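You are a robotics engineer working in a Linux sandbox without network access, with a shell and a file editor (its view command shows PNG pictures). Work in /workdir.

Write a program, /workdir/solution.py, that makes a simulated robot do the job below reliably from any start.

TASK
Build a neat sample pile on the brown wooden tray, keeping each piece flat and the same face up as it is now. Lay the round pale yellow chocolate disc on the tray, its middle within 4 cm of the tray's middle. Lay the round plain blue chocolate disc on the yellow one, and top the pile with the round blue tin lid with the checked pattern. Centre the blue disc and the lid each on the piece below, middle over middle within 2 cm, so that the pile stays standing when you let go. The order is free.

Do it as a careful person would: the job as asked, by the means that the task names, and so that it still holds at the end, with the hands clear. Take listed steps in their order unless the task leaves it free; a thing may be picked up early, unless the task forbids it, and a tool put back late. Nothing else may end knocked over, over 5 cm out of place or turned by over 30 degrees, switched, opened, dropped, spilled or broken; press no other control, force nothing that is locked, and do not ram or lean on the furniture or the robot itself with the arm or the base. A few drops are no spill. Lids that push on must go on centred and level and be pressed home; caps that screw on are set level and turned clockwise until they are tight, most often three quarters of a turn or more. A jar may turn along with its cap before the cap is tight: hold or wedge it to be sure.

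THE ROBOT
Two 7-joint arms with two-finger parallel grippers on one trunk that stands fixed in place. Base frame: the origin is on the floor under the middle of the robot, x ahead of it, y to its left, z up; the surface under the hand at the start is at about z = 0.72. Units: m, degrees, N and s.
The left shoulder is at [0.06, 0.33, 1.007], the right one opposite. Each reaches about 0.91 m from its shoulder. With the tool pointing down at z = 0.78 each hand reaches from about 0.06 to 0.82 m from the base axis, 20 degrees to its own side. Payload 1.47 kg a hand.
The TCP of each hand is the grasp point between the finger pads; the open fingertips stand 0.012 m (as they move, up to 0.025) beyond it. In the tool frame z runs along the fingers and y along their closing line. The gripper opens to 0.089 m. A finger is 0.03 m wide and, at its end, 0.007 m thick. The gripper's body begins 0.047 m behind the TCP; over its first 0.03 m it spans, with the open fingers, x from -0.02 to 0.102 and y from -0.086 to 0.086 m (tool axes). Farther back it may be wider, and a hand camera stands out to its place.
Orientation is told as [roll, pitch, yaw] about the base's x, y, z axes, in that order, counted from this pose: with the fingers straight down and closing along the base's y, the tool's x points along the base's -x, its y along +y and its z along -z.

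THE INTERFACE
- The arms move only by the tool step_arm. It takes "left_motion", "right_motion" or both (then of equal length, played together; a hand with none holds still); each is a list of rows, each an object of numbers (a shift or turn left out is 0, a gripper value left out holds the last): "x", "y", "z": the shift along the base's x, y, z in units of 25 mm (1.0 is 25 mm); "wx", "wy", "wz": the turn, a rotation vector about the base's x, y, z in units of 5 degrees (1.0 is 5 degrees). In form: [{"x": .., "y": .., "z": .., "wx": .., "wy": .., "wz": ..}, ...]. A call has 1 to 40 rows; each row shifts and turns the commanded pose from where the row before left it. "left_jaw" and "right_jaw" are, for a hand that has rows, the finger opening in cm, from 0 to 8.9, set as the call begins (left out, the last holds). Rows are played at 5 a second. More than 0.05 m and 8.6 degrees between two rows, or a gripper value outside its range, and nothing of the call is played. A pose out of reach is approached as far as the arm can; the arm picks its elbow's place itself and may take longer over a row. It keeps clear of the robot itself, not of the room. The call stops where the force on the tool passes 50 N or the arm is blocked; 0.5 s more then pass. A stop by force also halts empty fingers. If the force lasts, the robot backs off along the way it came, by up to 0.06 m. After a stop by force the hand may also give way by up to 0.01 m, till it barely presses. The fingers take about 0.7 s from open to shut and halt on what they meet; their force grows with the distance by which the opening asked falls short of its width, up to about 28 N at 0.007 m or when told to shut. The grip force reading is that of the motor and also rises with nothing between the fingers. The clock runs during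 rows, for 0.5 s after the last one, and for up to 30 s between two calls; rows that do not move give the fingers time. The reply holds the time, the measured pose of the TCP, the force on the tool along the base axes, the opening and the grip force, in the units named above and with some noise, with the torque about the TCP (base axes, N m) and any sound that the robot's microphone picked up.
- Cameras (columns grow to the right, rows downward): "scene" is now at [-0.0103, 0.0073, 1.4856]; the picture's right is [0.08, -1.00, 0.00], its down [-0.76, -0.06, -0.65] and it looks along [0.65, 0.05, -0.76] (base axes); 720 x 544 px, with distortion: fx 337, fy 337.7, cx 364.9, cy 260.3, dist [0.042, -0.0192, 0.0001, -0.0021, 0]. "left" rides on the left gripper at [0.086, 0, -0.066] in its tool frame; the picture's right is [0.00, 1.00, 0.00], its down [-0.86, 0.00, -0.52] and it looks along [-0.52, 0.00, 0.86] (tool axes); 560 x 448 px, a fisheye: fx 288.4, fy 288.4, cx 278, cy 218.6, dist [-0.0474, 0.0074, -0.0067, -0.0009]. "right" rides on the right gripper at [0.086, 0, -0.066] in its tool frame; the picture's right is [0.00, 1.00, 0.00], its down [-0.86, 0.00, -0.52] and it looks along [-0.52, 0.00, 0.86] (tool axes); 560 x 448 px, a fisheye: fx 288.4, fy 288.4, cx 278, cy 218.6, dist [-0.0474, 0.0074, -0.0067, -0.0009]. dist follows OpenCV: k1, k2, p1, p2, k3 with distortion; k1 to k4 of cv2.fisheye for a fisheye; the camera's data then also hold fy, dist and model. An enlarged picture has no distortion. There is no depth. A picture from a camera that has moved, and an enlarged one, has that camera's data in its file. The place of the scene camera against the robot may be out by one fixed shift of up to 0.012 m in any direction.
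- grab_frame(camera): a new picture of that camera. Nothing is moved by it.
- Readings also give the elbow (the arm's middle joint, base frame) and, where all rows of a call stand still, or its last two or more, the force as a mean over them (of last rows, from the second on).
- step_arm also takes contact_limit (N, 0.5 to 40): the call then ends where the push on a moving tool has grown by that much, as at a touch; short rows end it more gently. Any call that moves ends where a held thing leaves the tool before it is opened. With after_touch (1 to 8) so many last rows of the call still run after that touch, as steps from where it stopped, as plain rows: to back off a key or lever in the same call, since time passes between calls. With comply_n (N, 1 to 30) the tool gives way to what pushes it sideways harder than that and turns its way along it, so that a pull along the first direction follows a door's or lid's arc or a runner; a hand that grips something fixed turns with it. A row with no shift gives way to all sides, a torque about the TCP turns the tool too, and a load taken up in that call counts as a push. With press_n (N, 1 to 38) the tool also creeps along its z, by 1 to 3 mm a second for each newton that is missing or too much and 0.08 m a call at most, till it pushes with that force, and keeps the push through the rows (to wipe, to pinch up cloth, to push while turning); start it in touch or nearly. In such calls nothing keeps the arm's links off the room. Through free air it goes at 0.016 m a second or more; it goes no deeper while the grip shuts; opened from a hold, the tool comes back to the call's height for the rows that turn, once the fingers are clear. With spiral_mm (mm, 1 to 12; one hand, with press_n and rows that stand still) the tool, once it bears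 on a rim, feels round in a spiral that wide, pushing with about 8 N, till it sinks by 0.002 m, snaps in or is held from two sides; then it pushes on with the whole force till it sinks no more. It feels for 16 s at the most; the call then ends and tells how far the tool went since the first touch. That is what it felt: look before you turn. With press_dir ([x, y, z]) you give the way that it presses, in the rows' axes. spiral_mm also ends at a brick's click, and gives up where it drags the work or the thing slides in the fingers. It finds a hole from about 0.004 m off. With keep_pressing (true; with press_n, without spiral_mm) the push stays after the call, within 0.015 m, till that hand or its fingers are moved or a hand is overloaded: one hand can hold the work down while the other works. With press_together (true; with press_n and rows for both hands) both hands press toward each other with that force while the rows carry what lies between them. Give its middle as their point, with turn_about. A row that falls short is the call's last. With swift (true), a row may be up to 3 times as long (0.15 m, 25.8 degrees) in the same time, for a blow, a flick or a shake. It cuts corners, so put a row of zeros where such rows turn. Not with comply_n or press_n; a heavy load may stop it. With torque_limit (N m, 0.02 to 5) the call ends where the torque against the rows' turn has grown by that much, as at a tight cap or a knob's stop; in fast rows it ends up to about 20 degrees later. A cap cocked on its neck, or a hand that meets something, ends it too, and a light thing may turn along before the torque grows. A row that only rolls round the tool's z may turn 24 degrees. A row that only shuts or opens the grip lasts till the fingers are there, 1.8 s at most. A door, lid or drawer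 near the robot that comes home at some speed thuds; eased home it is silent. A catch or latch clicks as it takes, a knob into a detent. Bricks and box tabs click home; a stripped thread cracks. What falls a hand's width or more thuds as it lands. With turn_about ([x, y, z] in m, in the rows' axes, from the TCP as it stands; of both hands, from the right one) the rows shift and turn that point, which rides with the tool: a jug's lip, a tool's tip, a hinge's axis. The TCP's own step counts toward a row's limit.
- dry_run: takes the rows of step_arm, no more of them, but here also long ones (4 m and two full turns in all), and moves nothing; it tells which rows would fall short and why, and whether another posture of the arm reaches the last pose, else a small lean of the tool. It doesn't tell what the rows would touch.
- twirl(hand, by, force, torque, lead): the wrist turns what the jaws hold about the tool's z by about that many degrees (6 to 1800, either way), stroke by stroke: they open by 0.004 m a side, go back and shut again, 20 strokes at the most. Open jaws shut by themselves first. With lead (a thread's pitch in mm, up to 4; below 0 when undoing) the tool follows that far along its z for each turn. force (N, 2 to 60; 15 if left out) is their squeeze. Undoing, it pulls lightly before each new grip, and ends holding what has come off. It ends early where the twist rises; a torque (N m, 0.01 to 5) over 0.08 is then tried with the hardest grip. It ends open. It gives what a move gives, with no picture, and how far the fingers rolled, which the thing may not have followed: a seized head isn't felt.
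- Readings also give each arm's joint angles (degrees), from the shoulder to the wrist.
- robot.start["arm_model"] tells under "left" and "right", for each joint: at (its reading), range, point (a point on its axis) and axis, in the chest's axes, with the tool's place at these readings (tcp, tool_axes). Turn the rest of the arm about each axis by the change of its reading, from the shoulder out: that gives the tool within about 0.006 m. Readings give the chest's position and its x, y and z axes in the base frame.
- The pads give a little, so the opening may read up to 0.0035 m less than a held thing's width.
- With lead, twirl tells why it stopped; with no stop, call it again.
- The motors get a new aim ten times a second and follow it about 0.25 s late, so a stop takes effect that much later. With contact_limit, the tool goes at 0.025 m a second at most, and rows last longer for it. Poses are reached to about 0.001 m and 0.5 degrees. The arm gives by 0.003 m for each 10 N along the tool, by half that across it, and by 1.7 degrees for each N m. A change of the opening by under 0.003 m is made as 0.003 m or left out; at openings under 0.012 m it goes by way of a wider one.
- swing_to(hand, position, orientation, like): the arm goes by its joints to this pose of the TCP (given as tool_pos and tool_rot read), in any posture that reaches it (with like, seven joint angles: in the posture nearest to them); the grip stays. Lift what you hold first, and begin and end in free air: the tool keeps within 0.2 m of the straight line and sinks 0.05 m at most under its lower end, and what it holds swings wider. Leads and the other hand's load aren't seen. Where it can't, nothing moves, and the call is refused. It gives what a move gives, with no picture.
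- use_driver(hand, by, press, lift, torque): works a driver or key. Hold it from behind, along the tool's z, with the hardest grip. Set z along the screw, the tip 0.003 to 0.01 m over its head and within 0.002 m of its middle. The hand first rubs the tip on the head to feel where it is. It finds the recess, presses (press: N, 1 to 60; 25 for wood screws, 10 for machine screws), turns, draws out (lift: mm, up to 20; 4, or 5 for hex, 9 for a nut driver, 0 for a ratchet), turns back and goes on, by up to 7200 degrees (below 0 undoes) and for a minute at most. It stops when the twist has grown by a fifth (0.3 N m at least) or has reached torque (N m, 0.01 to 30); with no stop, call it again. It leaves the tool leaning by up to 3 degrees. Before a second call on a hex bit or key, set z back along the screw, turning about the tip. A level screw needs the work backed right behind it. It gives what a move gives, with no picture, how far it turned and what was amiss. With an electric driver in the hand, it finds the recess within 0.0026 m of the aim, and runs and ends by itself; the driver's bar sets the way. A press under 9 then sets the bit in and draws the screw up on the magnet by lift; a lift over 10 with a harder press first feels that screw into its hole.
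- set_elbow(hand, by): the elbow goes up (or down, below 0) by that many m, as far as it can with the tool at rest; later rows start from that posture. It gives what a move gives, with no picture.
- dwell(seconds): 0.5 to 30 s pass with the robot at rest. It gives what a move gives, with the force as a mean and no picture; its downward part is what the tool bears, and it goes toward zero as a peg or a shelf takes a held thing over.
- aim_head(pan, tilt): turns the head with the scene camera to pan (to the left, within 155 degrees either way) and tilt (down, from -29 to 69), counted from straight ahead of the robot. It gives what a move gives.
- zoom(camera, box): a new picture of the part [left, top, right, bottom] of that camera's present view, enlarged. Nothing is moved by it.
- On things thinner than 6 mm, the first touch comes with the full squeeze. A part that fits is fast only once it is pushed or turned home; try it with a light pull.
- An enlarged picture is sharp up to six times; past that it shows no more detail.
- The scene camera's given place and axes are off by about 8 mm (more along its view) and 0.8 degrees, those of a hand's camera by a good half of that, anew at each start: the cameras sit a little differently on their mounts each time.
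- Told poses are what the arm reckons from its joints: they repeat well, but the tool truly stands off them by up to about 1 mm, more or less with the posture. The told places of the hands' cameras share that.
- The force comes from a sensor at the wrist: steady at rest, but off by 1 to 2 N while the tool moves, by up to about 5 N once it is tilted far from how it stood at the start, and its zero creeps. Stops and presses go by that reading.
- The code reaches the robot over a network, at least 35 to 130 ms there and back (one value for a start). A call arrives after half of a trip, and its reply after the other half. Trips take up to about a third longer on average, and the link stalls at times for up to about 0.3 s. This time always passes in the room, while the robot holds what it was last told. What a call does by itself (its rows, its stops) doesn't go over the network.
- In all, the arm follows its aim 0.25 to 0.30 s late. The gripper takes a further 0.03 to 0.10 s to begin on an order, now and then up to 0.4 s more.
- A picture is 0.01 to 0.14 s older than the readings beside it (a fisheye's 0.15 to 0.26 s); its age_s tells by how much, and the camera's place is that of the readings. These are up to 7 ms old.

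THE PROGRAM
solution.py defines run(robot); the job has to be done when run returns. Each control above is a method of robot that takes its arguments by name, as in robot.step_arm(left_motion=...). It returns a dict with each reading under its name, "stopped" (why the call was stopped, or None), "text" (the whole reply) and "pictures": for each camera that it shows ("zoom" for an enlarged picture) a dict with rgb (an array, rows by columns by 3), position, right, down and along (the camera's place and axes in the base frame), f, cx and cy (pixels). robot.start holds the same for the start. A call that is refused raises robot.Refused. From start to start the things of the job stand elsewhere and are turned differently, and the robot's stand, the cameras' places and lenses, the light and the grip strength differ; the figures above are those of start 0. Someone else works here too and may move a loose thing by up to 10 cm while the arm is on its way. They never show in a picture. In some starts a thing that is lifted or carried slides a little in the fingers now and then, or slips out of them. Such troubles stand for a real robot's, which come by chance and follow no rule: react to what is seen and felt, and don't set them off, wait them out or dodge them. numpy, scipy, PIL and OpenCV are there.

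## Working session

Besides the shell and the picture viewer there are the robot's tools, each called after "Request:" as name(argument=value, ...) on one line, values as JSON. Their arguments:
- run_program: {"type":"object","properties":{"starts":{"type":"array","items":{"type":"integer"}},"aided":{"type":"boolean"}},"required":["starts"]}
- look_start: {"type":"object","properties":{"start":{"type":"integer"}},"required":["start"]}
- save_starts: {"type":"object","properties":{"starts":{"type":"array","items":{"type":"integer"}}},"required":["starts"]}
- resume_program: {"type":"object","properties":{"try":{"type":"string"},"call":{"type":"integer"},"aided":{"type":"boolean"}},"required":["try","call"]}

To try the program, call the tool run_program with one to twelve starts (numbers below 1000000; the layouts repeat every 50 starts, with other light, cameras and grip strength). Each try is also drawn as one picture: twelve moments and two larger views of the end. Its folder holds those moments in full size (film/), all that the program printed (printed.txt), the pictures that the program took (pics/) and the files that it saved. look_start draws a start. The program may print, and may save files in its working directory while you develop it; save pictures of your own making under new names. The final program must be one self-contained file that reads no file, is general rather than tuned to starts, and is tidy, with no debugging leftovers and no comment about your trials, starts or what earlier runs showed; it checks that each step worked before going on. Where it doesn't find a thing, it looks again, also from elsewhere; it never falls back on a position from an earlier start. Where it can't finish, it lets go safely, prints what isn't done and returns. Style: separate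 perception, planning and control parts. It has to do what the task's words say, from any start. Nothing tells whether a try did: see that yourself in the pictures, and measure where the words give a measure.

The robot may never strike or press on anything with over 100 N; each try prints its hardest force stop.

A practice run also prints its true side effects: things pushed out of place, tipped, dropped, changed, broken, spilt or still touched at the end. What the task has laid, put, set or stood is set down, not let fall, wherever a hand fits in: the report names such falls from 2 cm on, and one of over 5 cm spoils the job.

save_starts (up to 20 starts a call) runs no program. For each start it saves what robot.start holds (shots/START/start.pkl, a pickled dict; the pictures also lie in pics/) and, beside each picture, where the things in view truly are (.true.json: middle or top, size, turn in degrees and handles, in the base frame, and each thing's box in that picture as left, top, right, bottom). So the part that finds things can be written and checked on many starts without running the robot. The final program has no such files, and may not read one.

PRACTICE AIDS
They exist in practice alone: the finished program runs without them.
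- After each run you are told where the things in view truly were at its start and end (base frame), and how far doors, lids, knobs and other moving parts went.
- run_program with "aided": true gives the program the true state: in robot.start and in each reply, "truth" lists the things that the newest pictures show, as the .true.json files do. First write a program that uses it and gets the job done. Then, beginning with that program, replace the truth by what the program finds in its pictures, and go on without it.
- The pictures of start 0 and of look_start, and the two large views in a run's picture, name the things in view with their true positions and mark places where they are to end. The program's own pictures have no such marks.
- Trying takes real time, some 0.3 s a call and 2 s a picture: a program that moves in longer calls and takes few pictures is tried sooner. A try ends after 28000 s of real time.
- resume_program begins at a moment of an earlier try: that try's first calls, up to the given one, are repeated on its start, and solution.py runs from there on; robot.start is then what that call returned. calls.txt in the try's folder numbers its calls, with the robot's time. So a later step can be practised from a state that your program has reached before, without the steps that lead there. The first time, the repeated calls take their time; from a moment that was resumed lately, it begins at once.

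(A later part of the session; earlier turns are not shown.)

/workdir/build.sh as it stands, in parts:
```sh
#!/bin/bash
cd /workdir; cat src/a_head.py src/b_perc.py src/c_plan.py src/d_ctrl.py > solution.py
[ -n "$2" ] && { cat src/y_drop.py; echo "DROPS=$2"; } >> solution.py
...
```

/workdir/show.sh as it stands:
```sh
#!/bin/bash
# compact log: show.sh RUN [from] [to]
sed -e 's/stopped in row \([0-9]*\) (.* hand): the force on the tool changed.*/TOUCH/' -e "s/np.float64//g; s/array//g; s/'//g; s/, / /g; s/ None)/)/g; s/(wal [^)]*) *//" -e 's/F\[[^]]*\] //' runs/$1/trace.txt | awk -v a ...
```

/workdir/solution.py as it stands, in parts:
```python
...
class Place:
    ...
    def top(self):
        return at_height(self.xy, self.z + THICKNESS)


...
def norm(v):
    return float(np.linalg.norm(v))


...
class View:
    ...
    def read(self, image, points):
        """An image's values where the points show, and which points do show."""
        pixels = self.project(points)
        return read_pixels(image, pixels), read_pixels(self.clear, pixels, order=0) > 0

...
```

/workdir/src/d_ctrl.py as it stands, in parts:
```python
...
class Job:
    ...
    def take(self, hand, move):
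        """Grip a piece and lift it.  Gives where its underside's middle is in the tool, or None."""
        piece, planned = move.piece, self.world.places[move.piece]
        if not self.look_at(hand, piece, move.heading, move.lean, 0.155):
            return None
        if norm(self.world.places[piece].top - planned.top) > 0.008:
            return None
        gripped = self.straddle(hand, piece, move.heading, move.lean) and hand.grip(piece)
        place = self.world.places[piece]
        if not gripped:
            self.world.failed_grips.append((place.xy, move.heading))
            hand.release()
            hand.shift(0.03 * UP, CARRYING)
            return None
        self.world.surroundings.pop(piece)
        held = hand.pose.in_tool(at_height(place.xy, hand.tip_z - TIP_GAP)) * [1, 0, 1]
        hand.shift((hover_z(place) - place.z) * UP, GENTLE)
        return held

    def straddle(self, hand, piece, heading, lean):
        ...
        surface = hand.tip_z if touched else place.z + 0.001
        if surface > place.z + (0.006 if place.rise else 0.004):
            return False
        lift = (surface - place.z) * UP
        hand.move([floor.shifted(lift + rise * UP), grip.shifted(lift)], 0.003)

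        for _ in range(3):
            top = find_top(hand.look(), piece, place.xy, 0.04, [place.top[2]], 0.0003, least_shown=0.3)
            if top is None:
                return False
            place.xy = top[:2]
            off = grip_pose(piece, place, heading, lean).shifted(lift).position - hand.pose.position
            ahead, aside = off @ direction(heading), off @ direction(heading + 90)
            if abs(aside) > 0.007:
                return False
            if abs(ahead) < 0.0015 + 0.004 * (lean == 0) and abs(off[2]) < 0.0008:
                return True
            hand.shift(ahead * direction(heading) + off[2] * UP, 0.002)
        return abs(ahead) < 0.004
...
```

View /workdir/tmp/m.png

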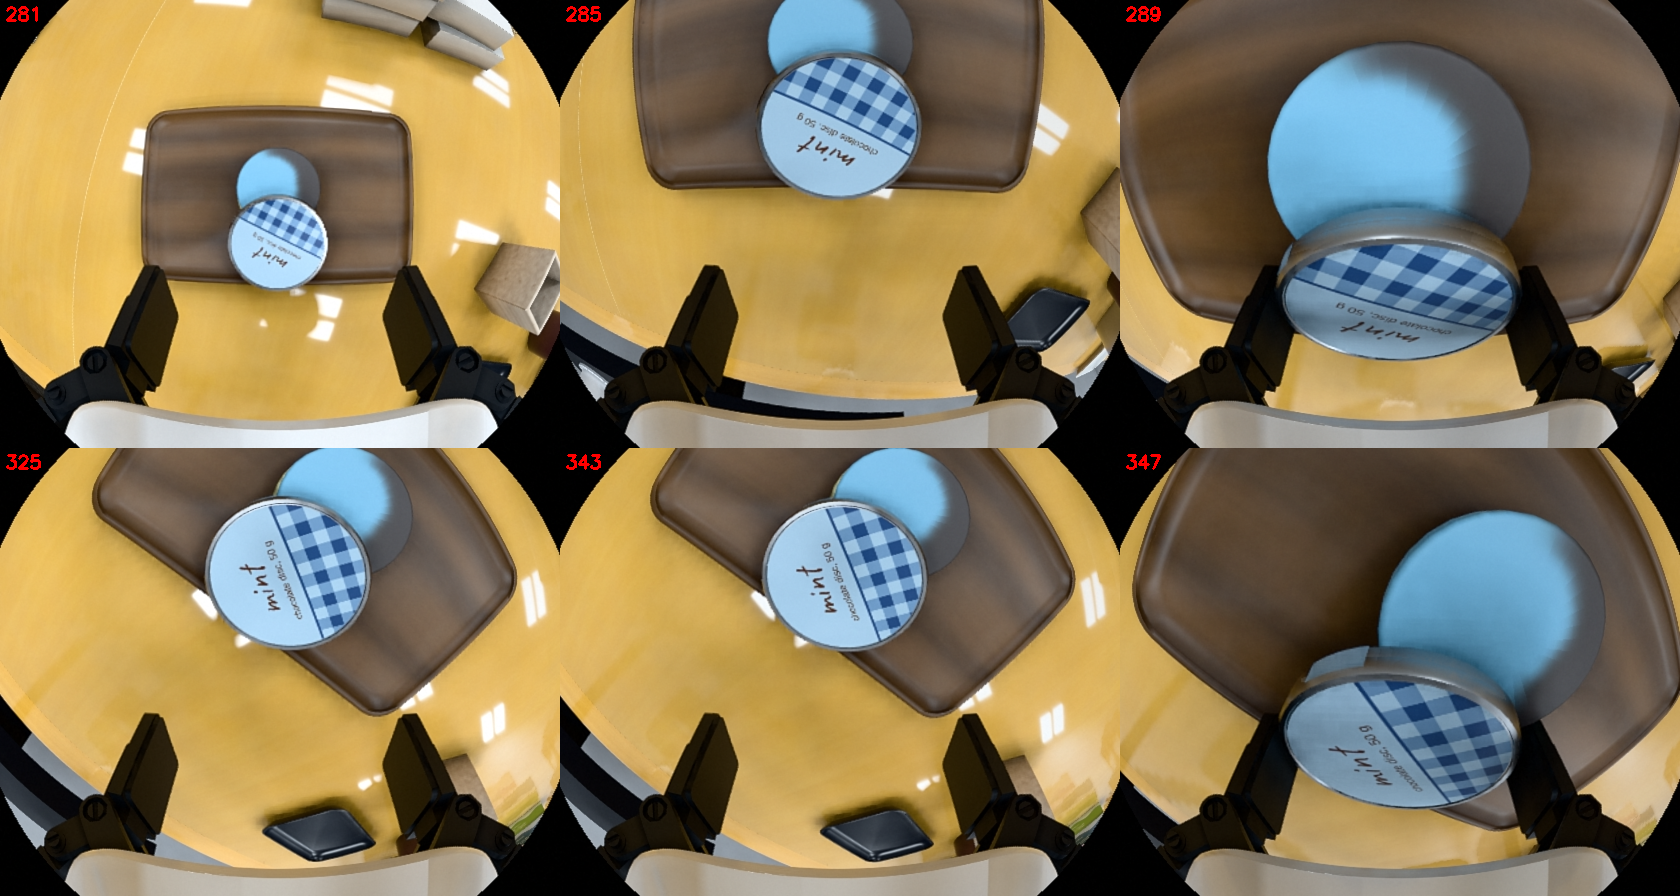

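```bash
cd /workdir && ./show.sh 008_start10 33 68 200; echo; ./show.sh 008_start4 54 72 200
```

```text
33 PIC right (cho [0.667 -0.213 0.735] 17) (cho [0.571 0.066 0.725] 0) (tin [0.482 -0.144 0.725] 0)
    find_tray [ 0.774 -0.192] 100.0 d0.003
    find_top yellow disc [ 0.666  -0.2126  0.7363]
    resting_place ASKEW yellow disc L0 rise 0.0095 up -170
    plan_move yellow disc right lean 0 turn 0 -> [ 0.56 -0.3 ] L0
34 t87.3 r [look_at travel] [0.6332 -0.2187 0.8562] [-0.2 0.0 -169.3] op 0.0887 0.0 j[-12 31 27 97 -16 55 10] 
35 PIC right (cho [0.667 -0.213 0.735] 17) (cho [0.571 0.066 0.725] 0) (tin [0.482 -0.144 0.725] 0)
    find_top yellow disc [ 0.6653 -0.2133  0.7369]
    resting_place ASKEW yellow disc L0 rise 0.0093 up -170
    plan_move yellow disc right lean 0 turn 0 -> [ 0.56 -0.3 ] L0
36 t90.2 r [look_at travel] [0.6229 -0.2213 0.8219] [0.3 0.0 -168.8] op 0.0887 0.0 j[-11 32 26 101 -18 50 11] 
37 PIC right (cho [0.667 -0.213 0.735] 17) (cho [0.571 0.066 0.725] 0) (tin [0.482 -0.144 0.725] 0)
    find_top yellow disc [ 0.6753 -0.211   0.7359]
    resting_place ASKEW yellow disc L0 rise 0.0110 up -170
    plan_move yellow disc right lean 0 turn 0 -> [ 0.56 -0.3 ] L0
38 t93.2 r [look_at travel] [0.6425 -0.217 0.8581] [0.1 0.1 -169.3] op 0.0887 0.1 j[-10 32 26 94 -16 57 10] 
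39 PIC right (cho [0.667 -0.213 0.735] 17) (cho [0.571 0.066 0.725] 0) (tin [0.482 -0.144 0.725] 0)
    find_top yellow disc [ 0.6651 -0.2134  0.7364]
    resting_place ASKEW yellow disc L0 rise 0.0093 up -170
    plan_move yellow disc right lean 0 turn 0 -> [ 0.56 -0.3 ] L0
40 t96.1 r [look_at travel] [0.6225 -0.222 0.8222] [0.1 0.0 -168.8] op 0.0887 0.1 j[-11 31 26 101 -17 50 11] 
41 PIC right (cho [0.667 -0.213 0.735] 17) (cho [0.571 0.066 0.725] 0) (tin [0.482 -0.144 0.725] 0)
    find_top yellow disc [ 0.6752 -0.2109  0.736 ]
    resting_place ASKEW yellow disc L0 rise 0.0109 up -170
    plan_move yellow disc right lean 0 turn 0 -> [ 0.56 -0.3 ] L0
42 t99.1 r [look_at travel] [0.6415 -0.217 0.8569] [-0.4 0.2 -169.3] op 0.0887 0.0 j[-10 32 26 94 -16 56 10] 
43 PIC right (cho [0.667 -0.213 0.735] 17) (cho [0.571 0.066 0.725] 0) (tin [0.482 -0.144 0.725] 0)
    find_top yellow disc [ 0.6653 -0.2134  0.7366]
    resting_place ASKEW yellow disc L0 rise 0.0093 up -170
    plan_move yellow disc right lean 0 turn 0 -> [ 0.56 -0.3 ] L0
44 t102.0 r [look_at travel] [0.6234 -0.222 0.8228] [0.1 0.0 -168.8] op 0.0887 0.0 j[-11 32 25 101 -17 50 11] 
45 PIC right (cho [0.667 -0.213 0.735] 17) (cho [0.571 0.066 0.725] 0) (tin [0.482 -0.144 0.725] 0)
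    find_top yellow disc [ 0.6753 -0.2111  0.7357]
    resting_place ASKEW yellow disc L0 rise 0.0110 up -170
    plan_move yellow disc right lean 0 turn 0 -> [ 0.56 -0.3 ] L0
46 t104.8 r [look_at travel] [0.6426 -0.2175 0.8572] [0.0 -0.4 -169.3] op 0.0887 0.1 j[-10 32 25 93 -16 57 10] 
47 PIC right (cho [0.667 -0.213 0.735] 17) (cho [0.571 0.066 0.725] 0) (tin [0.482 -0.144 0.725] 0)
    find_top yellow disc [ 0.6652 -0.2133  0.7363]
    resting_place ASKEW yellow disc L0 rise 0.0093 up -170
    plan_move yellow disc right lean 0 turn 0 -> [ 0.56 -0.3 ] L0
48 t107.8 r [look_at travel] [0.6222 -0.2214 0.8225] [0.1 0.0 -169.2] op 0.0887 0.0 j[-10 31 25 101 -17 50 11] 
49 PIC right (cho [0.667 -0.213 0.735] 17) (cho [0.571 0.066 0.725] 0) (tin [0.482 -0.144 0.725] 0)
    find_top yellow disc [ 0.6656 -0.2135  0.7377]
    resting_place ASKEW yellow disc L0 rise 0.0094 up -170
50 t111.7 r [take straddle] [0.6658 -0.2141 0.7587] [0.2 0.4 -168.9] op 0.0887 0.1 j[-7 45 22 90 -22 48 12] 
51 t113.4 r [take straddle set_jaw] [0.6658 -0.2139 0.7588] [0.2 0.4 -168.8] op 0.0828 0.0 j[-7 45 22 90 -22 48 12] 
52 t117.9 r [take straddle feel_down] [0.6658 -0.2131 0.7394] [-0.4 0.0 -168.8] op 0.0828 0.0 j[-7 48 22 89 -22 47 12] 
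53 t120.4 r [take straddle] [0.6653 -0.2139 0.7502] [0.1 -0.1 -169.4] op 0.0828 0.0 j[-6 46 22 89 -22 48 13] 
54 PIC right (cho [0.667 -0.213 0.735] 17) (cho [0.571 0.066 0.725] 0) (tin [0.482 -0.144 0.725] 0)
    find_top yellow disc [ 0.6649 -0.2137  0.7389]
55 t122.6 r [take grip set_jaw] [0.6653 -0.2139 0.7507] [0.1 -0.1 -169.3] op 0.072 25.5 j[-7 46 22 89 -21 48 13] 
56 t125.1 r [take] [0.6651 -0.2136 0.7732] [0.1 -0.1 -169.4] op 0.072 24.6 j[-7 44 23 89 -20 50 12] 
57 t128.4 r [deliver carry] [0.5615 -0.3001 0.7714] [0.2 -0.1 -176.4] op 0.072 25.1 j[-19 25 22 120 -16 36 11] 
58 PIC right (cho [0.562 -0.3 0.756] 17) (cho [0.571 0.066 0.725] 0) (tin [0.482 -0.144 0.725] 0)
59 t130.6 r [lower] [0.5594 -0.3003 0.7713] [0.2 -0.1 -176.3] op 0.072 24.7 j[-19 25 22 121 -16 36 11] 
60 t135.1 r [deliver lower feel_down] [0.5596 -0.2998 0.7517] [0.2 -0.1 -176.3] op 0.0615 0.1 j[-18 28 21 121 -18 34 12] stopped in row 20 (right hand): the held thing left the tool; the commanded pos
61 t136.4 r [deliver lower check_load] [0.5596 -0.3 0.7519] [0.2 -0.1 -176.3] op 0.0615 0.0 j[-18 28 21 121 -18 34 12] 
setback: the yellow disc slipped out of the right hand
62 t138.4 r [let_go release set_jaw] [0.5596 -0.3 0.7519] [0.2 -0.1 -176.3] op 0.0887 0.1 j[-18 28 21 121 -18 34 12] 
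63 t142.1 r [recover let_go] [0.5594 -0.2997 0.8011] [0.2 -0.1 -176.3] op 0.0887 0.0 j[-20 21 24 120 -13 40 9] 
64 t147.9 r [park travel] [0.319 -0.6986 1.05] [-0.2 10.1 125.1] op 0.0887 0.0 j[-51 -13 -3 120 0 63 0] 
66 PIC scene (cho [0.563 -0.301 0.725] 0) (cho [0.571 0.066 0.725] 0) (tin [0.482 -0.144 0.725] 0)
    find_tray [ 0.77  -0.194] 101.0 d0.003
    find_top yellow disc [ 0.5629 -0.3048  0.7299]
    find_top blue disc [0.5663 0.0659 0.7299]
    find_top tin lid [ 0.4786 -0.1448  0.7299]
67 t155.2 r [inspect_tray travel] [0.5015 -0.2453 1.0504] [0.1 9.9 -169.2] op 0.0887 0.0 j[-19 -15 26 120 8 64 -6] 
68 t158.2 r [inspect_tray travel] [0.7197 -0.2033 0.8977] [0.0 29.9 -169.4] op 0.0887 0.0 j[-10 28 22 104 -26 20 18] 

54 PIC left (cho [0.684 0.39 0.725] 0) (cho [0.491 0.304 0.725] 0) (tin [0.507 0.111 0.725] 0)
    find_top yellow disc [0.6839 0.39   0.7284]
    plan_move yellow disc left lean 20 turn 0 -> [0.818 0.142] L1
55 t131.5 l [look_at travel] [0.6257 0.3845 0.8294] [0.1 19.6 -174.4] op 0.0888 0.0 j[-28 21 22 123 -21 18 15] 
56 PIC left (cho [0.684 0.39 0.725] 0) (cho [0.491 0.304 0.725] 0) (tin [0.507 0.111 0.725] 0)
    find_top yellow disc [0.6848 0.39   0.7287]
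    plan_move yellow disc left lean 20 turn 0 -> [0.818 0.142] L1
57 t133.6 l [look_at travel] [0.6273 0.3841 0.7927] [0.2 20.1 -174.4] op 0.0888 0.1 j[-24 26 17 123 -26 13 19] 
58 PIC left (cho [0.684 0.39 0.725] 0) (cho [0.491 0.304 0.725] 0) (tin [0.507 0.111 0.725] 0)
    find_top yellow disc [0.6846 0.3901 0.7287]
59 t137.1 l [take straddle] [0.6884 0.3909 0.7536] [-0.3 20.1 -174.5] op 0.0888 0.0 j[-21 40 14 107 -29 15 21] 
60 t138.8 l [take straddle set_jaw] [0.6884 0.3909 0.7537] [-0.3 20.1 -174.5] op 0.0829 0.2 j[-21 40 14 107 -29 15 21] 
61 t142.7 l [take straddle feel_down] [0.6889 0.3912 0.7392] [0.2 20.1 -174.4] op 0.0829 0.1 j[-20 42 14 106 -30 14 21] TOUCH
62 t144.7 l [take straddle] [0.6887 0.3898 0.7434] [0.2 20.1 -174.4] op 0.0829 0.1 j[-20 41 14 106 -29 14 21] 
63 PIC left (cho [0.684 0.39 0.725] 0) (cho [0.491 0.304 0.725] 0) (tin [0.507 0.111 0.725] 0)
    find_top yellow disc [0.684  0.3903 0.7289]
64 t146.7 l [take grip set_jaw] [0.6886 0.3898 0.7441] [0.1 20.1 -174.9] op 0.0713 22.8 j[-21 41 14 106 -29 14 21] 
65 t148.9 l [take] [0.6888 0.3892 0.7744] [0.2 20.1 -174.9] op 0.0621 0.1 j[-23 37 17 107 -27 17 19] stopped in row 9 (left hand): the held thing left the tool; the commanded pose is now the measured 
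66 t150.1 l [check_load] [0.6887 0.3892 0.7744] [0.2 20.1 -174.9] op 0.0621 0.2 j[-23 37 17 107 -27 17 19] 
setback: the yellow disc slipped out of the left hand
67 t152.0 l [let_go release set_jaw] [0.6887 0.3892 0.7743] [0.2 20.1 -174.9] op 0.0888 0.0 j[-23 37 17 107 -27 17 19] 
68 t155.6 l [recover let_go] [0.6884 0.3887 0.8246] [0.2 20.1 -174.9] op 0.0888 0.1 j[-25 31 21 108 -24 23 16] 
69 t161.3 l [park travel] [0.3177 0.6999 1.0492] [0.1 10.0 -125.0] op 0.0888 0.1 j[-59 -13 3 120 1 63 -1] 
71 PIC scene (cho [0.685 0.39 0.725] 0) (cho [0.491 0.304 0.725] 0) (tin [0.507 0.111 0.725] 0)
    find_tray [0.822 0.148] 77.0 d0.003
    find_top yellow disc [0.6971 0.3996 0.73  ]
    find_top blue disc [0.4952 0.314  0.7299]
    find_top tin lid [0.5078 0.114  0.7301]
72 t168.8 l [inspect_tray travel] [0.4977 0.2248 1.0504] [-0.3 9.9 166.6] op 0.0888 0.1 j[-27 -17 36 119 11 64 -9] 
```

```bash
cd /workdir && python3 - <<'E'
p='src/d_ctrl.py'; s=open(p).read()
s=s.replace("""        if norm(self.world.places[piece].top - planned.top) > 0.008:
            return None
        gripped""","""        if norm(self.world.places[piece].top - planned.top) > 0.008 + planned.rise:
            return None
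        gripped""")
s=s.replace("""            if top is None:
                return False
            place.xy = top[:2]""","""            if top is None:
                return place.rise > 0   # an askew piece shows badly from so close; the grip will tell
            place.xy = top[:2]""")
open(p,'w').write(s)
E
cat build.sh; cat src/z_dev.py; ./build.sh dev; tail -5 solution.py
```

```text
#!/bin/bash
cd /workdir; cat src/a_head.py src/b_perc.py src/c_plan.py src/d_ctrl.py > solution.py
[ -n "$2" ] && { cat src/y_drop.py; echo "DROPS=$2"; } >> solution.py
[ "$1" = dev ] && cat src/z_dev.py >> solution.py
python3 -c "import ast;ast.parse(open('solution.py').read())" && wc -l solution.py


# ---- development wrapper ----
import pickle, time, traceback, builtins
_run = run
_T=[]
def _log(*a): _T.append(' '.join(map(str,a)))
def print(*a): _log(*a); builtins.print(_spy.n,*a)
class _Spy:
    def __init__(s, r): s.r=r; s.start=r.start; s.Refused=r.Refused; s.n=0; s.last=r.start; s.tr=None; s.log=[]
    def __getattr__(s, name):
        f=getattr(s.r,name)
        def g(**k):
            s.n+=1; L=f(**k)
            if 't' in L: s.last=L
            if name in('step_arm','swing_to'):
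                h=k.get('hand') or ('left' if 'left_motion' in k else 'right')
                st=' '.join(x.name for x in traceback.extract_stack()[-5:-1] if x.name not in('play','move','shift','run','_run','<genexpr>'))
                _log(f"{s.n} t{L['t']} {h[0]} [{st}] {L[h+'_tool_pos']} {L[h+'_tool_rot']} F{L[h+'_contact_force']} op {L[h+'_opening']} {L[h+'_finger_force']} j{[int(v) for v in L[h+'_joint angles']]}", (L['stopped'] or '')[:110], *[l[:160] for l in L['text'].split('\n') if not l.startswith(('t:','left_','right_','chest','head','stopped')) and 'joints allow' not in l and l.strip()])
            if name=='grab_frame':
                s.tr=L.get('truth')
                tr=[(t['name'][:3],t.get('centre',t.get('top')),t.get('tilt')) for t in s.tr or [] if t['name'][:3] in('cho','tin') or t['name'][:3]=='wal' and 'top' in t]
                _log(s.n,'PIC',k['camera'],*tr)
                s.log.append((s.n,k['camera'],{a:b for a,b in s.last.items() if a not in('pictures','text','arm_model','truth')},s.tr))
            return L
        return g
def _wrap(name,fmt):
    f=globals()[name]
    def g(*a,**k):
        r=f(*a,**k); t=fmt(a,r)
        if t is not None: _log('   ',name,t)
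        return r
    globals()[name]=g
np.set_printoptions(suppress=True,precision=4,linewidth=200)
_wrap('find_top',lambda a,r:None if r is None else f'{a[1].name} {r}')
_wrap('resting_place',lambda a,r:f'ASKEW {a[0].name} L{r.level} rise {r.rise:.4f} up {r.uphill:.0f}' if r.rise else None)
_wrap('find_tray',lambda a,r:r and f'{r.xy} {r.yaw} d{r.doubt:.3f}' or 'None')
_wrap('find_mount_error',lambda a,r:str(r))
_wrap('plan_move',lambda a,m:m and f'{m.piece.name} {m.side} lean {m.lean} turn {m.heading-bearing(m.side,a[0].places[m.piece].xy)[0]:.0f} -> {m.goal.xy} L{m.goal.level}')
def run(robot):
    global _spy
    _spy=_Spy(robot)
    try: _run(_spy)
    finally: pickle.dump(_spy.log,open('log.pkl','wb')); open('trace.txt','w').write('\n'.join(_T)+'\n')
1316 solution.py
def run(robot):
    global _spy
    _spy=_Spy(robot)
    try: _run(_spy)
    finally: pickle.dump(_spy.log,open('log.pkl','wb')); open('trace.txt','w').write('\n'.join(_T)+'\n')
```

Request:
run_program(starts=[8,11,13,14,15,16,18,19], aided=true)

```text
start 8: the program ran to its end; ended at 926 s after 409 calls; force stops 0; side effects: none; picture: runs/009_start8/film.png
truly, at the start (base frame, m): chocolate disc middle [0.479, -0.236, 0.725], turned 117.0 degrees; walnut tray top [0.779, 0.027, 0.729], turned -85.0 degrees; chocolate disc middle [0.753, 0.306, 0.725], turned 4.0 degrees; tin lid middle [0.541, 0.083, 0.725], turned 85.0 degrees; coin dish middle [0.616, -0.279, 0.728], turned 80.0 degrees; wooden pen holder middle [0.787, -0.267, 0.77], turned 59.0 degrees; flask cap middle [0.708, -0.439, 0.919], turned 85.0 degrees; tea flask middle [0.708, -0.439, 0.822], turned 85.0 degrees; walnut tray middle [0.779, 0.027, 0.728], turned -85.0 degrees; pot lid middle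 [0.612, -0.575, 0.938], turned 57.0 degrees; steel water pot middle [0.626, -0.553, 0.822], turned 57.0 degrees
truly, at the end (base frame, m): chocolate disc middle [0.78, 0.023, 0.734], turned 108.0 degrees; walnut tray top [0.779, 0.027, 0.729], turned -85.0 degrees; chocolate disc middle [0.755, 0.316, 0.725], turned 4.0 degrees; tin lid middle [0.541, 0.083, 0.725], turned 85.0 degrees; pot lid middle [0.612, -0.575, 0.938], turned 57.0 degrees; steel water pot middle [0.626, -0.553, 0.822], turned 57.0 degrees; white serving dish middle [0.441, -0.934, 0.731], turned 89.0 degrees
truly, parts that move: nut chocolate stock box lid turns from 0 (shut) to 150 (open) degrees: -0 at the start, -0 to -0 on the way, -0 at the end; matcha chocolate stock box lid turns from 0 (shut) to 150 (open) degrees: -0 at the start, -0 to -0 on the way, -0 at the end; milk chocolate stock box lid turns from 0 (shut) to 150 (open) degrees: -0 at the start, -0 to -0 on the way, -0 at the end
135 setback: the right hand fell short of its aim
409 not done: blue disc, tin lid

start 11: the program ran to its end; ended at 378 s after 136 calls; force stops 0; side effects: none; picture: runs/009_start11/film.png
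truly, at the start (base frame, m): chocolate disc middle [0.519, -0.14, 0.725], turned 109.0 degrees; walnut tray top [0.751, -0.038, 0.729], turned 137.0 degrees; chocolate disc middle [0.601, 0.326, 0.725], turned -161.0 degrees; tin lid middle [0.425, 0.027, 0.725], turned 96.0 degrees; coin dish middle [0.564, -0.316, 0.728], turned 91.0 degrees; wooden pen holder middle [0.729, -0.273, 0.77], turned 70.0 degrees; flask cap middle [0.683, -0.456, 0.919], turned 96.0 degrees; tea flask middle [0.683, -0.456, 0.822], turned 96.0 degrees; walnut tray middle [0.751, -0.038, 0.728], turned 137.0 degrees; pot lid middle [0.613, -0.608, 0.938], turned 68.0 degrees; steel water pot middle [0.623, -0.583, 0.822], turned 68.0 degrees
truly, at the end (base frame, m): chocolate disc middle [0.519, -0.14, 0.725], turned 109.0 degrees; walnut tray top [0.751, -0.038, 0.729], turned 137.0 degrees; chocolate disc middle [0.601, 0.326, 0.725], turned -161.0 degrees; tin lid middle [0.425, 0.027, 0.725], turned 96.0 degrees; pot lid middle [0.613, -0.608, 0.938], turned 68.0 degrees; steel water pot middle [0.623, -0.583, 0.822], turned 68.0 degrees
truly, parts that move: milk chocolate stock box lid turns from 0 (shut) to 150 (open) degrees: -0 at the start, -0 to -0 on the way, -0 at the end; matcha chocolate stock box lid turns from 0 (shut) to 150 (open) degrees: -0 at the start, -0 to -0 on the way, -0 at the end
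27 setback: the yellow disc is not where it was seen
39 setback: the yellow disc is not where it was seen
51 setback: the yellow disc is not where it was seen
63 setback: the yellow disc is not where it was seen
75 setback: the yellow disc is not where it was seen
87 setback: the yellow disc is not where it was seen
99 setback: the yellow disc is not where it was seen
111 setback: the yellow disc is not where it was seen
123 setback: the yellow disc is not where it was seen
135 setback: the yellow disc is not where it was seen
136 not done: yellow disc, blue disc, tin lid

start 13: the program ran to its end; ended at 251 s after 114 calls; force stops 0; side effects: none; picture: runs/009_start13/film.png
truly, at the start (base frame, m): chocolate disc middle [0.448, -0.124, 0.725], turned 105.0 degrees; walnut tray top [0.82, 0.145, 0.729], turned -147.0 degrees; chocolate disc middle [0.507, 0.216, 0.725], turned 75.0 degrees; tin lid middle [0.495, 0.092, 0.725], turned 97.0 degrees; coin dish middle [0.642, -0.248, 0.728], turned 92.0 degrees; flask cap middle [0.764, -0.385, 0.919], turned 97.0 degrees; wooden pen holder middle [0.806, -0.201, 0.77], turned 71.0 degrees; tea flask middle [0.764, -0.385, 0.822], turned 97.0 degrees; pot lid middle [0.697, -0.538, 0.938], turned 69.0 degrees; steel water pot middle [0.707, -0.514, 0.822], turned 69.0 degrees
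truly, at the end (base frame, m): chocolate disc middle [0.822, 0.145, 0.734], turned 140.0 degrees; walnut tray top [0.82, 0.145, 0.729], turned -147.0 degrees; tin lid middle [0.822, 0.144, 0.748], turned 113.0 degrees; pot lid middle [0.697, -0.538, 0.938], turned 69.0 degrees
truly, parts that move: milk chocolate stock box lid turns from 0 (shut) to 150 (open) degrees: -0 at the start, -0 to -0 on the way, -0 at the end; matcha chocolate stock box lid turns from 0 (shut) to 150 (open) degrees: -0 at the start, -0 to -0 on the way, -0 at the end; nut chocolate stock box lid turns from 0 (shut) to 150 (open) degrees: -0 at the start, -0 to -0 on the way, -0 at the end
26 setback: the yellow disc slipped out of the left hand
114 the pile stands on the tray

start 14: the program ran to its end; ended at 417 s after 188 calls; force stops 0; side effects: none; picture: runs/009_start14/film.png
truly, at the start (base frame, m): chocolate disc middle [0.459, -0.238, 0.725], turned -60.0 degrees; walnut tray top [0.768, -0.045, 0.729], turned -156.0 degrees; chocolate disc middle [0.433, 0.194, 0.725], turned -90.0 degrees; tin lid middle [0.471, -0.005, 0.725], turned 96.0 degrees; coin dish middle [0.612, -0.348, 0.728], turned 91.0 degrees; flask cap middle [0.731, -0.487, 0.919], turned 96.0 degrees; wooden pen holder middle [0.777, -0.304, 0.77], turned 70.0 degrees; tea flask middle [0.731, -0.487, 0.822], turned 96.0 degrees; pot lid middle [0.662, -0.639, 0.938], turned 68.0 degrees; steel water pot middle [0.672, -0.615, 0.822], turned 68.0 degrees
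truly, at the end (base frame, m): chocolate disc middle [0.769, -0.044, 0.734], turned -51.0 degrees; walnut tray top [0.768, -0.045, 0.729], turned -156.0 degrees; chocolate disc middle [0.769, -0.044, 0.745], turned -113.0 degrees; tin lid middle [0.77, -0.044, 0.748], turned 88.0 degrees; pot lid middle [0.662, -0.639, 0.938], turned 68.0 degrees; white serving dish middle [0.541, -0.838, 0.731], turned 100.0 degrees; steel water pot middle [0.672, -0.615, 0.822], turned 68.0 degrees
truly, parts that move: milk chocolate stock box lid turns from 0 (shut) to 150 (open) degrees: -0 at the start, -0 to -0 on the way, -0 at the end; matcha chocolate stock box lid turns from 0 (shut) to 150 (open) degrees: -0 at the start, -0 to -0 on the way, -0 at the end; nut chocolate stock box lid turns from 0 (shut) to 150 (open) degrees: -0 at the start, -0 to -0 on the way, -0 at the end; dated stock box lid turns from 0 (shut) to 150 (open) degrees: -0 at the start, -0 to -0 on the way, -0 at the end; fruit chocolate stock box lid turns from 0 (shut) to 150 (open) degrees: -0 at the start, -0 to -0 on the way, -0 at the end
65 setback: the blue disc slipped out of the right hand
87 setback: the blue disc slipped out of the right hand
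154 setback: the tin lid slipped out of the right hand
188 the pile stands on the tray

start 15: the program ran to its end; ended at 213 s after 103 calls; force stops 0; side effects: none; picture: runs/009_start15/film.png
truly, at the start (base frame, m): chocolate disc middle [0.383, -0.198, 0.725], turned -50.0 degrees; walnut tray top [0.709, 0.05, 0.729], turned -120.0 degrees; chocolate disc middle [0.575, 0.347, 0.725], turned -73.0 degrees; tin lid middle [0.455, 0.091, 0.725], turned 91.0 degrees; coin dish middle [0.566, -0.262, 0.728], turned 86.0 degrees; wooden pen holder middle [0.734, -0.233, 0.77], turned 65.0 degrees; flask cap middle [0.673, -0.412, 0.919], turned 91.0 degrees; tea flask middle [0.673, -0.412, 0.822], turned 91.0 degrees; walnut tray middle [0.709, 0.05, 0.728], turned -120.0 degrees; pot lid middle [0.59, -0.557, 0.938], turned 63.0 degrees; steel water pot middle [0.602, -0.533, 0.822], turned 63.0 degrees
truly, at the end (base frame, m): chocolate disc middle [0.711, 0.05, 0.734], turned -15.0 degrees; walnut tray top [0.709, 0.05, 0.729], turned -120.0 degrees; tin lid middle [0.715, 0.049, 0.748], turned 99.0 degrees; pot lid middle [0.59, -0.557, 0.938], turned 63.0 degrees; steel water pot middle [0.602, -0.533, 0.822], turned 63.0 degrees; white serving dish middle [0.455, -0.883, 0.731], turned 95.0 degrees
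truly, parts that move: milk chocolate stock box lid turns from 0 (shut) to 150 (open) degrees: -0 at the start, -0 to -0 on the way, -0 at the end; matcha chocolate stock box lid turns from 0 (shut) to 150 (open) degrees: -0 at the start, -0 to -0 on the way, -0 at the end; nut chocolate stock box lid turns from 0 (shut) to 150 (open) degrees: -0 at the start, -0 to -0 on the way, -0 at the end
103 the pile stands on the tray

start 16: the program ran to its end; ended at 208 s after 90 calls; force stops 0; side effects: none; picture: runs/009_start16/film.png
truly, at the start (base frame, m): chocolate disc middle [0.412, -0.035, 0.725], turned -106.0 degrees; walnut tray top [0.873, 0.1, 0.729], turned -165.0 degrees; chocolate disc middle [0.522, 0.273, 0.725], turned -92.0 degrees; tin lid middle [0.507, 0.067, 0.725], turned 85.0 degrees; coin dish middle [0.58, -0.296, 0.728], turned 80.0 degrees; wooden pen holder middle [0.751, -0.284, 0.77], turned 59.0 degrees; flask cap middle [0.671, -0.455, 0.919], turned 85.0 degrees; tea flask middle [0.671, -0.455, 0.822], turned 85.0 degrees; pot lid middle [0.574, -0.591, 0.938], turned 57.0 degrees; steel water pot middle [0.588, -0.569, 0.822], turned 57.0 degrees
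truly, at the end (base frame, m): chocolate disc middle [0.855, 0.104, 0.734], turned -77.0 degrees; walnut tray top [0.873, 0.1, 0.729], turned -165.0 degrees; tin lid middle [0.856, 0.104, 0.748], turned 100.0 degrees; pot lid middle [0.574, -0.591, 0.938], turned 57.0 degrees; steel water pot middle [0.588, -0.569, 0.822], turned 57.0 degrees; flask cap middle [0.671, -0.455, 0.919], turned 85.0 degrees
90 the pile stands on the tray

start 18: the program ran to its end; ended at 252 s after 111 calls; force stops 0; side effects: none; picture: runs/009_start18/film.png
truly, at the start (base frame, m): chocolate disc middle [0.377, -0.153, 0.725], turned 16.0 degrees; walnut tray top [0.803, 0.041, 0.729], turned 157.0 degrees; chocolate disc middle [0.601, 0.388, 0.725], turned -145.0 degrees; tin lid middle [0.454, 0.046, 0.725], turned 93.0 degrees; coin dish middle [0.576, -0.303, 0.728], turned 88.0 degrees; wooden pen holder middle [0.743, -0.268, 0.77], turned 67.0 degrees; flask cap middle [0.688, -0.449, 0.919], turned 93.0 degrees
truly, at the end (base frame, m): chocolate disc middle [0.801, 0.042, 0.734], turned 51.0 degrees; walnut tray top [0.803, 0.041, 0.729], turned 157.0 degrees; tin lid middle [0.801, 0.042, 0.748], turned 110.0 degrees; pot lid middle [0.61, -0.597, 0.938], turned 65.0 degrees; steel water pot middle [0.621, -0.573, 0.822], turned 65.0 degrees; white serving dish middle [0.485, -0.917, 0.731], turned 97.0 degrees
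truly, parts that move: milk chocolate stock box lid turns from 0 (shut) to 150 (open) degrees: -0 at the start, -0 to -0 on the way, -0 at the end; matcha chocolate stock box lid turns from 0 (shut) to 150 (open) degrees: -0 at the start, -0 to -0 on the way, -0 at the end; nut chocolate stock box lid turns from 0 (shut) to 150 (open) degrees: -0 at the start, -0 to -0 on the way, -0 at the end; fruit chocolate stock box lid turns from 0 (shut) to 150 (open) degrees: -0 at the start, -0 to -0 on the way, -0 at the end
77 setback: the tin lid slipped out of the left hand
111 the pile stands on the tray

start 19: the program ran to its end; ended at 217 s after 99 calls; force stops 0; side effects: none; picture: runs/009_start19/film.png
truly, at the start (base frame, m): chocolate disc middle [0.443, -0.142, 0.725], turned 174.0 degrees; walnut tray top [0.707, -0.074, 0.729], turned 17.0 degrees; chocolate disc middle [0.539, 0.159, 0.725], turned 175.0 degrees; tin lid middle [0.399, 0.007, 0.725], turned 86.0 degrees; coin dish middle [0.479, -0.354, 0.728], turned 81.0 degrees; wooden pen holder middle [0.649, -0.339, 0.77], turned 60.0 degrees; flask cap middle [0.573, -0.512, 0.919], turned 86.0 degrees; tea flask middle [0.573, -0.512, 0.822], turned 86.0 degrees; walnut tray middle [0.707, -0.074, 0.728], turned 17.0 degrees; pot lid middle [0.478, -0.65, 0.938], turned 58.0 degrees; steel water pot middle [0.492, -0.628, 0.822], turned 58.0 degrees
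truly, at the end (base frame, m): chocolate disc middle [0.704, -0.068, 0.734], turned 175.0 degrees; walnut tray top [0.707, -0.074, 0.729], turned 17.0 degrees; chocolate disc middle [0.705, -0.067, 0.745], turned 151.0 degrees; tin lid middle [0.706, -0.067, 0.748], turned 65.0 degrees; pot lid middle [0.478, -0.65, 0.938], turned 58.0 degrees; steel water pot middle [0.492, -0.628, 0.822], turned 58.0 degrees; flask cap middle [0.573, -0.512, 0.919], turned 86.0 degrees; tea flask middle [0.573, -0.512, 0.822], turned 86.0 degrees; white serving dish middle [0.41, -0.921, 0.731], turned 90.0 degrees
truly, parts that move: matcha chocolate stock box lid turns from 0 (shut) to 150 (open) degrees: -0 at the start, -0 to -0 on the way, -0 at the end; nut chocolate stock box lid turns from 0 (shut) to 150 (open) degrees: -0 at the start, -0 to -0 on the way, -0 at the end; milk chocolate stock box lid turns from 0 (shut) to 150 (open) degrees: -0 at the start, -0 to -0 on the way, -0 at the end
39 setback: the yellow disc slipped out of the right hand
99 the pile stands on the tray
```

```bash
cd /workdir && python3 ev.py '009*' | cut -c1-2500; ./show.sh 009_start11 0 40 220
```

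```text
== 009_start11
   9 NOMOUNT | 12 NOMOUNT | 18 yellow l lean 20 turn 0 L1 | 27 setback: the yellow disc is not where it was seen | 30 scene | 39 setback: the yellow disc is not where it was seen | 42 scene | 51 setback: the yellow disc is not where it was seen | 54 scene | 63 setback: the yellow disc is not where it was seen | 66 scene | 75 setback: the yellow disc is not where it was seen | 78 scene | 87 setback: the yellow disc is not where it was seen | 90 scene | 99 setback: the yellow disc is not where it was seen | 102 scene | 111 setback: the yellow disc is not where it was seen | 114 scene | 123 setback: the yellow disc is not where it was seen | 126 scene | 135 setback: the yellow disc is not where it was seen
== 009_start13
   12 yellow l lean 20 turn 0 L1 | 25 STOP[line_up carry]  the held thing left the tool; | 26 setback: the yellow disc slipped out of the left hand | 31 scene | 60 blue l lean 25 turn 0 L2 | 86 lid l lean 25 turn 0 L3
== 009_start14
   9 NOMOUNT | 12 NOMOUNT | 15 NOMOUNT | 21 yellow r lean 15 turn 0 L1 | 47 blue r lean 15 turn 0 L2 | 64 STOP[line_up carry]  the held thing left the tool; | 65 setback: the blue disc slipped out of the right hand | 70 scene | 86 STOP[line_up carry]  the held thing left the tool; | 87 setback: the blue disc slipped out of the right hand | 92 tilt cho=25 | 92 scene | 95 blue disc L0 rise 0.0122 up -156 | 95 blue r lean 0 turn 0 L0 | 97 ERR blue [ -4.3   1.3 -18.6] [look_at travel] | 97 blue disc L0 rise 0.0117 up -156 | 99 blue disc L0 rise 0.0118 up -156 | 108 tilt cho=23 | 116 blue r lean 15 turn 0 L2 | 141 lid r lean 15 turn 0 L3 | 153 STOP[line_up carry]  the held thing left the tool; | 154 setback: the tin lid slipped out of the right hand | 159 scene
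== 009_start15
   12 yellow l lean 0 turn 0 L1 | 23 FAILEDGRIP | 24 yellow l lean 0 turn -20 L1 | 26 yellow l lean 0 turn 0 L1 | 49 blue l lean 0 turn 0 L2 | 65 ERR blue [-3.7  2.9 -2.7] [deliver carry] | 75 lid l lean 5 turn 0 L3
== 009_start16
   12 yellow l lean 35 turn 0 L1 | 38 blue l lean 35 turn 0 L2 | 64 lid l lean 35 turn 0 L3
== 009_start18
   12 yellow l lean 25 turn 0 L1 | 38 blue l lean 25 turn 0 L2 | 64 lid l lean 25 turn 0 L3 | 76 STOP[line_up carry]  the held thing left the tool; | 77 setback: the tin lid slipped out of the left hand | 82 scene
== 009_start19
   11 NOMOUNT | 14 NOMOUNT | 20 yellow r lean 0 turn 0 L1 | 39 setback: the yellow disc slipped out of the right hand | 44 scene | 47 blue r lean 0 turn 0 L2 | 73 lid r lean 0 turn 0 L3 | 76 ERR tin [ 3.9  1.3 -3.4] [look_at travel]
== 009_start8
   9 NOMOUNT | 12 NOMOUNT | 15 NOMOUNT | 18 NOMOUNT | 21 TRAYERR [1. 9.] d0.004 | 21 yellow l lean 20 turn 0 L1 | 24 ERR yellow [3.7 6.1 4.6] [look_at travel] | 26 ERR yellow [3.5 6.2 4.8] [look_at travel] | 32 FAILEDGRIP | 33 yellow r lean 30 turn 0 L1 | 37 NOMOUNT | 40 NOMOUNT | 46 yellow l lean 20 turn 0 L1 | 50 ERR yellow [3.9 5.6 5. ] [look_at travel] | 52 ERR yellow [4.  5.2 4.7] [look_at travel] | 57 ERR yellow [3.2 5.2 6.7] [take straddle] | 59 FAILEDGRIP | 60 yellow l lean 20 turn -20 L1 | 62 ERR yellow [4.1 5.4 4.6] [look_at travel] | 64 ERR yellow [4.8 3.9 5.6] [look_at travel] | 69 ERR yellow [4.7 3.  6.9] [take straddle] | 71 ERR yellow [4.9 3.  6.9] [straddle] | 73 FAILEDGRIP | 74 yellow l lean 20 turn 20 L1 | 76 ERR yellow [4.5 5.7 4.6] [look_at travel] | 78 ERR yellow [2.1 6.5 5.1] [look_at travel] | 83 ERR yellow [1.7 5.7 6.7] [take straddle] | 85 FAILEDGRIP | 86 yellow l lean 20 turn -40 L1 | 88 ERR yellow [4.3 6.3 4.6] [look_at travel] | 90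 ERR yellow [6.8 2.4 4.7] [look_at travel] | 95 ERR yellow [5.6 1.8 7.3] [take straddle] | 97 FAILEDGRIP | 98 yellow l lean 20 turn 40 L1 | 100 ERR yellow [4.4 6.  4.3] [look_at travel] | 100 yellow r lean 25 turn 0 L1 | 104 yellow l lean 20 turn 40 L1 | 108 ERR yellow [4.3 6.1 4.6] [look_at travel] | 110 ERR yellow [-0.4  6.5  5.4] [look_at travel] | 115 ERR yellow [0.7 5.2 7.2] [take straddle] | 117 FAILEDGRIP | 118 yellow r lean 30 turn 40 L1 | 123 yellow r lean 25 turn 20 L1 | 135 OUTREACH[deliver carry] | 135 setback: the right hand fell short of its aim | 147 scene | 150 TRAYERR [1. 9.] d0.004 | 150 yellow r lean 30 turn 0 L1 | 154 yellow l lean 20 turn 0 L1 | 158 ERR yellow [2.8 6.8 5.4] [look_at travel] | 160 ERR yellow [2.1 5.8 5.2] [look_at travel] | 165 ERR yellow [1.6 5.9 6.8] [take straddle] | 167 FAILEDGRIP | 168 yellow r lean 30 turn 0 L1 | 184 OUTREACH[deliver carry] | 197 TRAYERR [1. 9.] d0.003 | 197 blue l lean 20 turn 0 L2 | 200 ERR blue [-3.7  6.7  5.1] [look_at travel] | 202 ERR blue [-3.5  6.4  5.4] [look_at travel] | 207 ERR blue [-3.2  5.9  7.1] [take straddle] | 209 FAILEDGRIP | 210 blue l lean 20 turn -20 L2 | 212 ERR blue [-2.9  6.6  6.2] [look_at travel] | 214 ERR blue [-0.8  6.9  5.4] [look_at travel] | 219 ERR blue [-1.2  6.2  7.1] [take straddle] | 221 FAILEDGRIP | 222 blue l lean 20 turn 20 L2 | 224 ERR blue [-3.6  7.1  6.1] [look_at travel] | 226 ERR blue [-5.4  5.2  5.9] [look_at travel] | 231 ERR blue [-4.6  4.7  7.1] [take straddle] | 233 ERR blue [-4.7  4.9  7.2] [s
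1 t2.2 l [park] [0.4973 0.3009 1.0806] [0.0 0.0 0.1] op 0.089 0.1 j[40 -9 -33 106 -5 81 -171] 
2 t6.3 l [survey park swing_to_ring] [0.3183 0.699 1.0504] [0.1 10.0 -124.9] op 0.089 0.1 j[-52 -13 -2 120 0 63 0] 
3 t8.5 r [park] [0.4967 -0.1877 1.0804] [0.0 0.0 0.1] op 0.089 0.0 j[116 -37 -72 100 -35 92 -133] 
4 t12.8 r [survey park swing_to_ring] [0.3182 -0.6986 1.0497] [-0.1 10.1 125.0] op 0.089 0.1 j[-52 -13 -1 120 0 63 0] 
6 PIC scene (cho [0.519 -0.14 0.725] 0) (cho [0.601 0.326 0.725] 0) (tin [0.425 0.027 0.725] 0)
    find_tray [ 0.764 -0.04 ] 46.0 d0.003
    find_top yellow disc [0.8054 0.3096 0.7299]
    find_top blue disc [0.6178 0.3315 0.7298]
    find_top tin lid [0.4309 0.0245 0.7301]
7 t20.8 r [calibrate travel] [0.4824 -0.1765 1.0503] [0.3 9.9 -160.0] op 0.089 0.1 j[-16 -16 31 120 10 64 -8] 
8 t23.2 r [calibrate travel] [0.5859 -0.1386 1.05] [-0.3 35.0 -160.0] op 0.089 0.0 j[-15 -8 34 125 10 27 -7] 
9 PIC right (cho [0.519 -0.14 0.725] 0) (cho [0.601 0.326 0.725] 0) (tin [0.425 0.027 0.725] 0)
    find_mount_error None
10 t26.3 r [calibrate travel] [0.4376 -0.085 1.0497] [0.0 10.3 -147.2] op 0.089 0.1 j[-10 -18 38 120 13 64 -10] 
11 t28.7 r [calibrate travel] [0.5291 -0.0257 1.0505] [0.0 34.7 -146.7] op 0.089 0.0 j[-10 -9 42 124 13 27 -9] 
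12 PIC right (cho [0.519 -0.14 0.725] 0) (cho [0.601 0.326 0.725] 0) (tin [0.425 0.027 0.725] 0)
    find_mount_error None
13 t32.4 r [calibrate travel] [0.507 -0.2748 1.0501] [0.0 9.9 -173.0] op 0.089 0.0 j[-22 -15 26 120 8 63 -6] 
14 t34.8 r [calibrate travel] [0.6162 -0.2616 1.0502] [0.4 35.1 -172.9] op 0.089 0.0 j[-21 -7 28 125 6 26 -4] 
15 PIC right (cho [0.519 -0.14 0.725] 0) (cho [0.601 0.326 0.725] 0) (tin [0.425 0.027 0.725] 0)
    find_mount_error [ 0.0026 -0.0028  0.0056 -0.0004 -0.0024 -0.0112]
16 t38.1 r [inspect_tray travel] [0.4754 -0.1586 1.0502] [0.0 9.7 -157.6] op 0.089 0.1 j[-15 -16 33 120 10 64 -8] 
17 t41.3 r [inspect_tray travel] [0.717 -0.0593 0.8982] [0.1 30.2 -157.5] op 0.089 0.1 j[0 36 26 93 -31 25 20] 
18 PIC right (cho [0.519 -0.14 0.725] 0) (cho [0.601 0.326 0.725] 0) (tin [0.425 0.027 0.725] 0)
    find_tray [ 0.75  -0.036] 47.0 d0.002
    plan_move yellow disc left lean 20 turn 0 -> [ 0.75  -0.036] L1
19 t48.9 r [park travel] [0.3183 -0.6992 1.0506] [-0.4 10.2 124.9] op 0.089 0.1 j[-55 -13 0 120 0 63 0] 
20 t54.3 l [calibrate travel] [0.4828 0.176 1.0494] [-0.1 10.1 159.8] op 0.089 0.1 j[-15 -16 31 120 10 63 -8] 
21 t56.7 l [calibrate travel] [0.5864 0.1384 1.0503] [-0.2 34.8 159.9] op 0.089 0.0 j[-14 -8 33 124 9 27 -6] 
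22 PIC left (cho [0.519 -0.14 0.725] 0) (cho [0.601 0.326 0.725] 0) (tin [0.425 0.027 0.725] 0)
    find_mount_error [ 0.0013  0.0025  0.0048 -0.0016  0.0005 -0.0017]
23 t60.0 l [look_at travel] [0.5094 0.3179 1.0495] [0.3 10.2 178.6] op 0.089 0.0 j[-24 -15 23 120 7 63 -5] 
24 t63.4 l [look_at travel] [0.7478 0.3113 0.8289] [-0.1 19.9 178.5] op 0.089 0.2 j[-14 40 19 91 -22 30 14] 
25 PIC left (cho [0.519 -0.14 0.725] 0) (cho [0.601 0.326 0.725] 0) (tin [0.425 0.027 0.725] 0)
26 t66.0 l [look_at travel] [0.747 0.3117 0.9188] [-0.1 19.9 178.5] op 0.089 0.0 j[-16 33 22 88 -18 41 10] 
27 PIC left (cho [0.519 -0.14 0.725] 0) (cho [0.601 0.326 0.725] 0) (tin [0.425 0.027 0.725] 0)
setback: the yellow disc is not where it was seen
28 t72.4 l [park travel] [0.3176 0.6988 1.0496] [0.4 10.2 -125.3] op 0.089 0.0 j[-51 -13 -3 120 0 63 0] 
30 PIC scene (cho [0.519 -0.14 0.725] 0) (cho [0.601 0.326 0.725] 0) (tin [0.425 0.027 0.725] 0)
    find_tray [ 0.764 -0.04 ] 46.0 d0.003
    find_top yellow disc [0.7461 0.4009 0.7299]
    find_top blue disc [0.6178 0.3314 0.7298]
    find_top tin lid [0.4309 0.0245 0.7301]
31 t80.1 r [inspect_tray travel] [0.4765 -0.1583 1.0499] [0.4 10.0 -157.8] op 0.089 0.1 j[-16 -16 34 120 10 64 -8] 
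32 t83.3 r [inspect_tray travel] [0.7171 -0.0597 0.8987] [-0.2 30.1 -157.6] op 0.089 0.0 j[-1 36 28 93 -32 25 20] 
33 PIC right (cho [0.519 -0.14 0.725] 0) (cho [0.601 0.326 0.725] 0) (tin [0.425 0.027 0.725] 0)
    find_tray [ 0.75  -0.036] 47.0 d0.000
    plan_move yellow disc left lean 20 turn 0 -> [ 0.75  -0.036] L1
34 t90.4 r [park travel] [0.3178 -0.6988 1.05] [-0.2 9.8 125.3] op 0.089 0.0 j[-57 -13 2 120 1 63 -1] 
35 t94.6 l [look_at travel] [0.5081 0.3762 1.0496] [-0.5 10.0 -174.1] op 0.089 0.1 j[-29 -14 21 120 5 63 -4] 
36 t97.8 l [look_at travel] [0.6877 0.3944 0.8284] [0.3 19.7 -174.0] op 0.089 0.0 j[-23 30 18 108 -19 23 13] 
37 PIC left (cho [0.519 -0.14 0.725] 0) (cho [0.601 0.326 0.725] 0) (tin [0.425 0.027 0.725] 0)
38 t100.2 l [look_at travel] [0.6881 0.3958 0.9197] [-0.2 20.4 -174.1] op 0.089 0.0 j[-25 21 21 105 -13 34 9] 
39 PIC left (cho [0.519 -0.14 0.725] 0) (cho [0.601 0.326 0.725] 0) (tin [0.425 0.027 0.725] 0)
setback: the yellow disc is not where it was seen
40 t105.8 l [park travel] [0.3181 0.6982 1.0493] [0.2 10.0 -125.2] op 0.089 0.1 j[-54 -13 0 120 0 63 0] 
```

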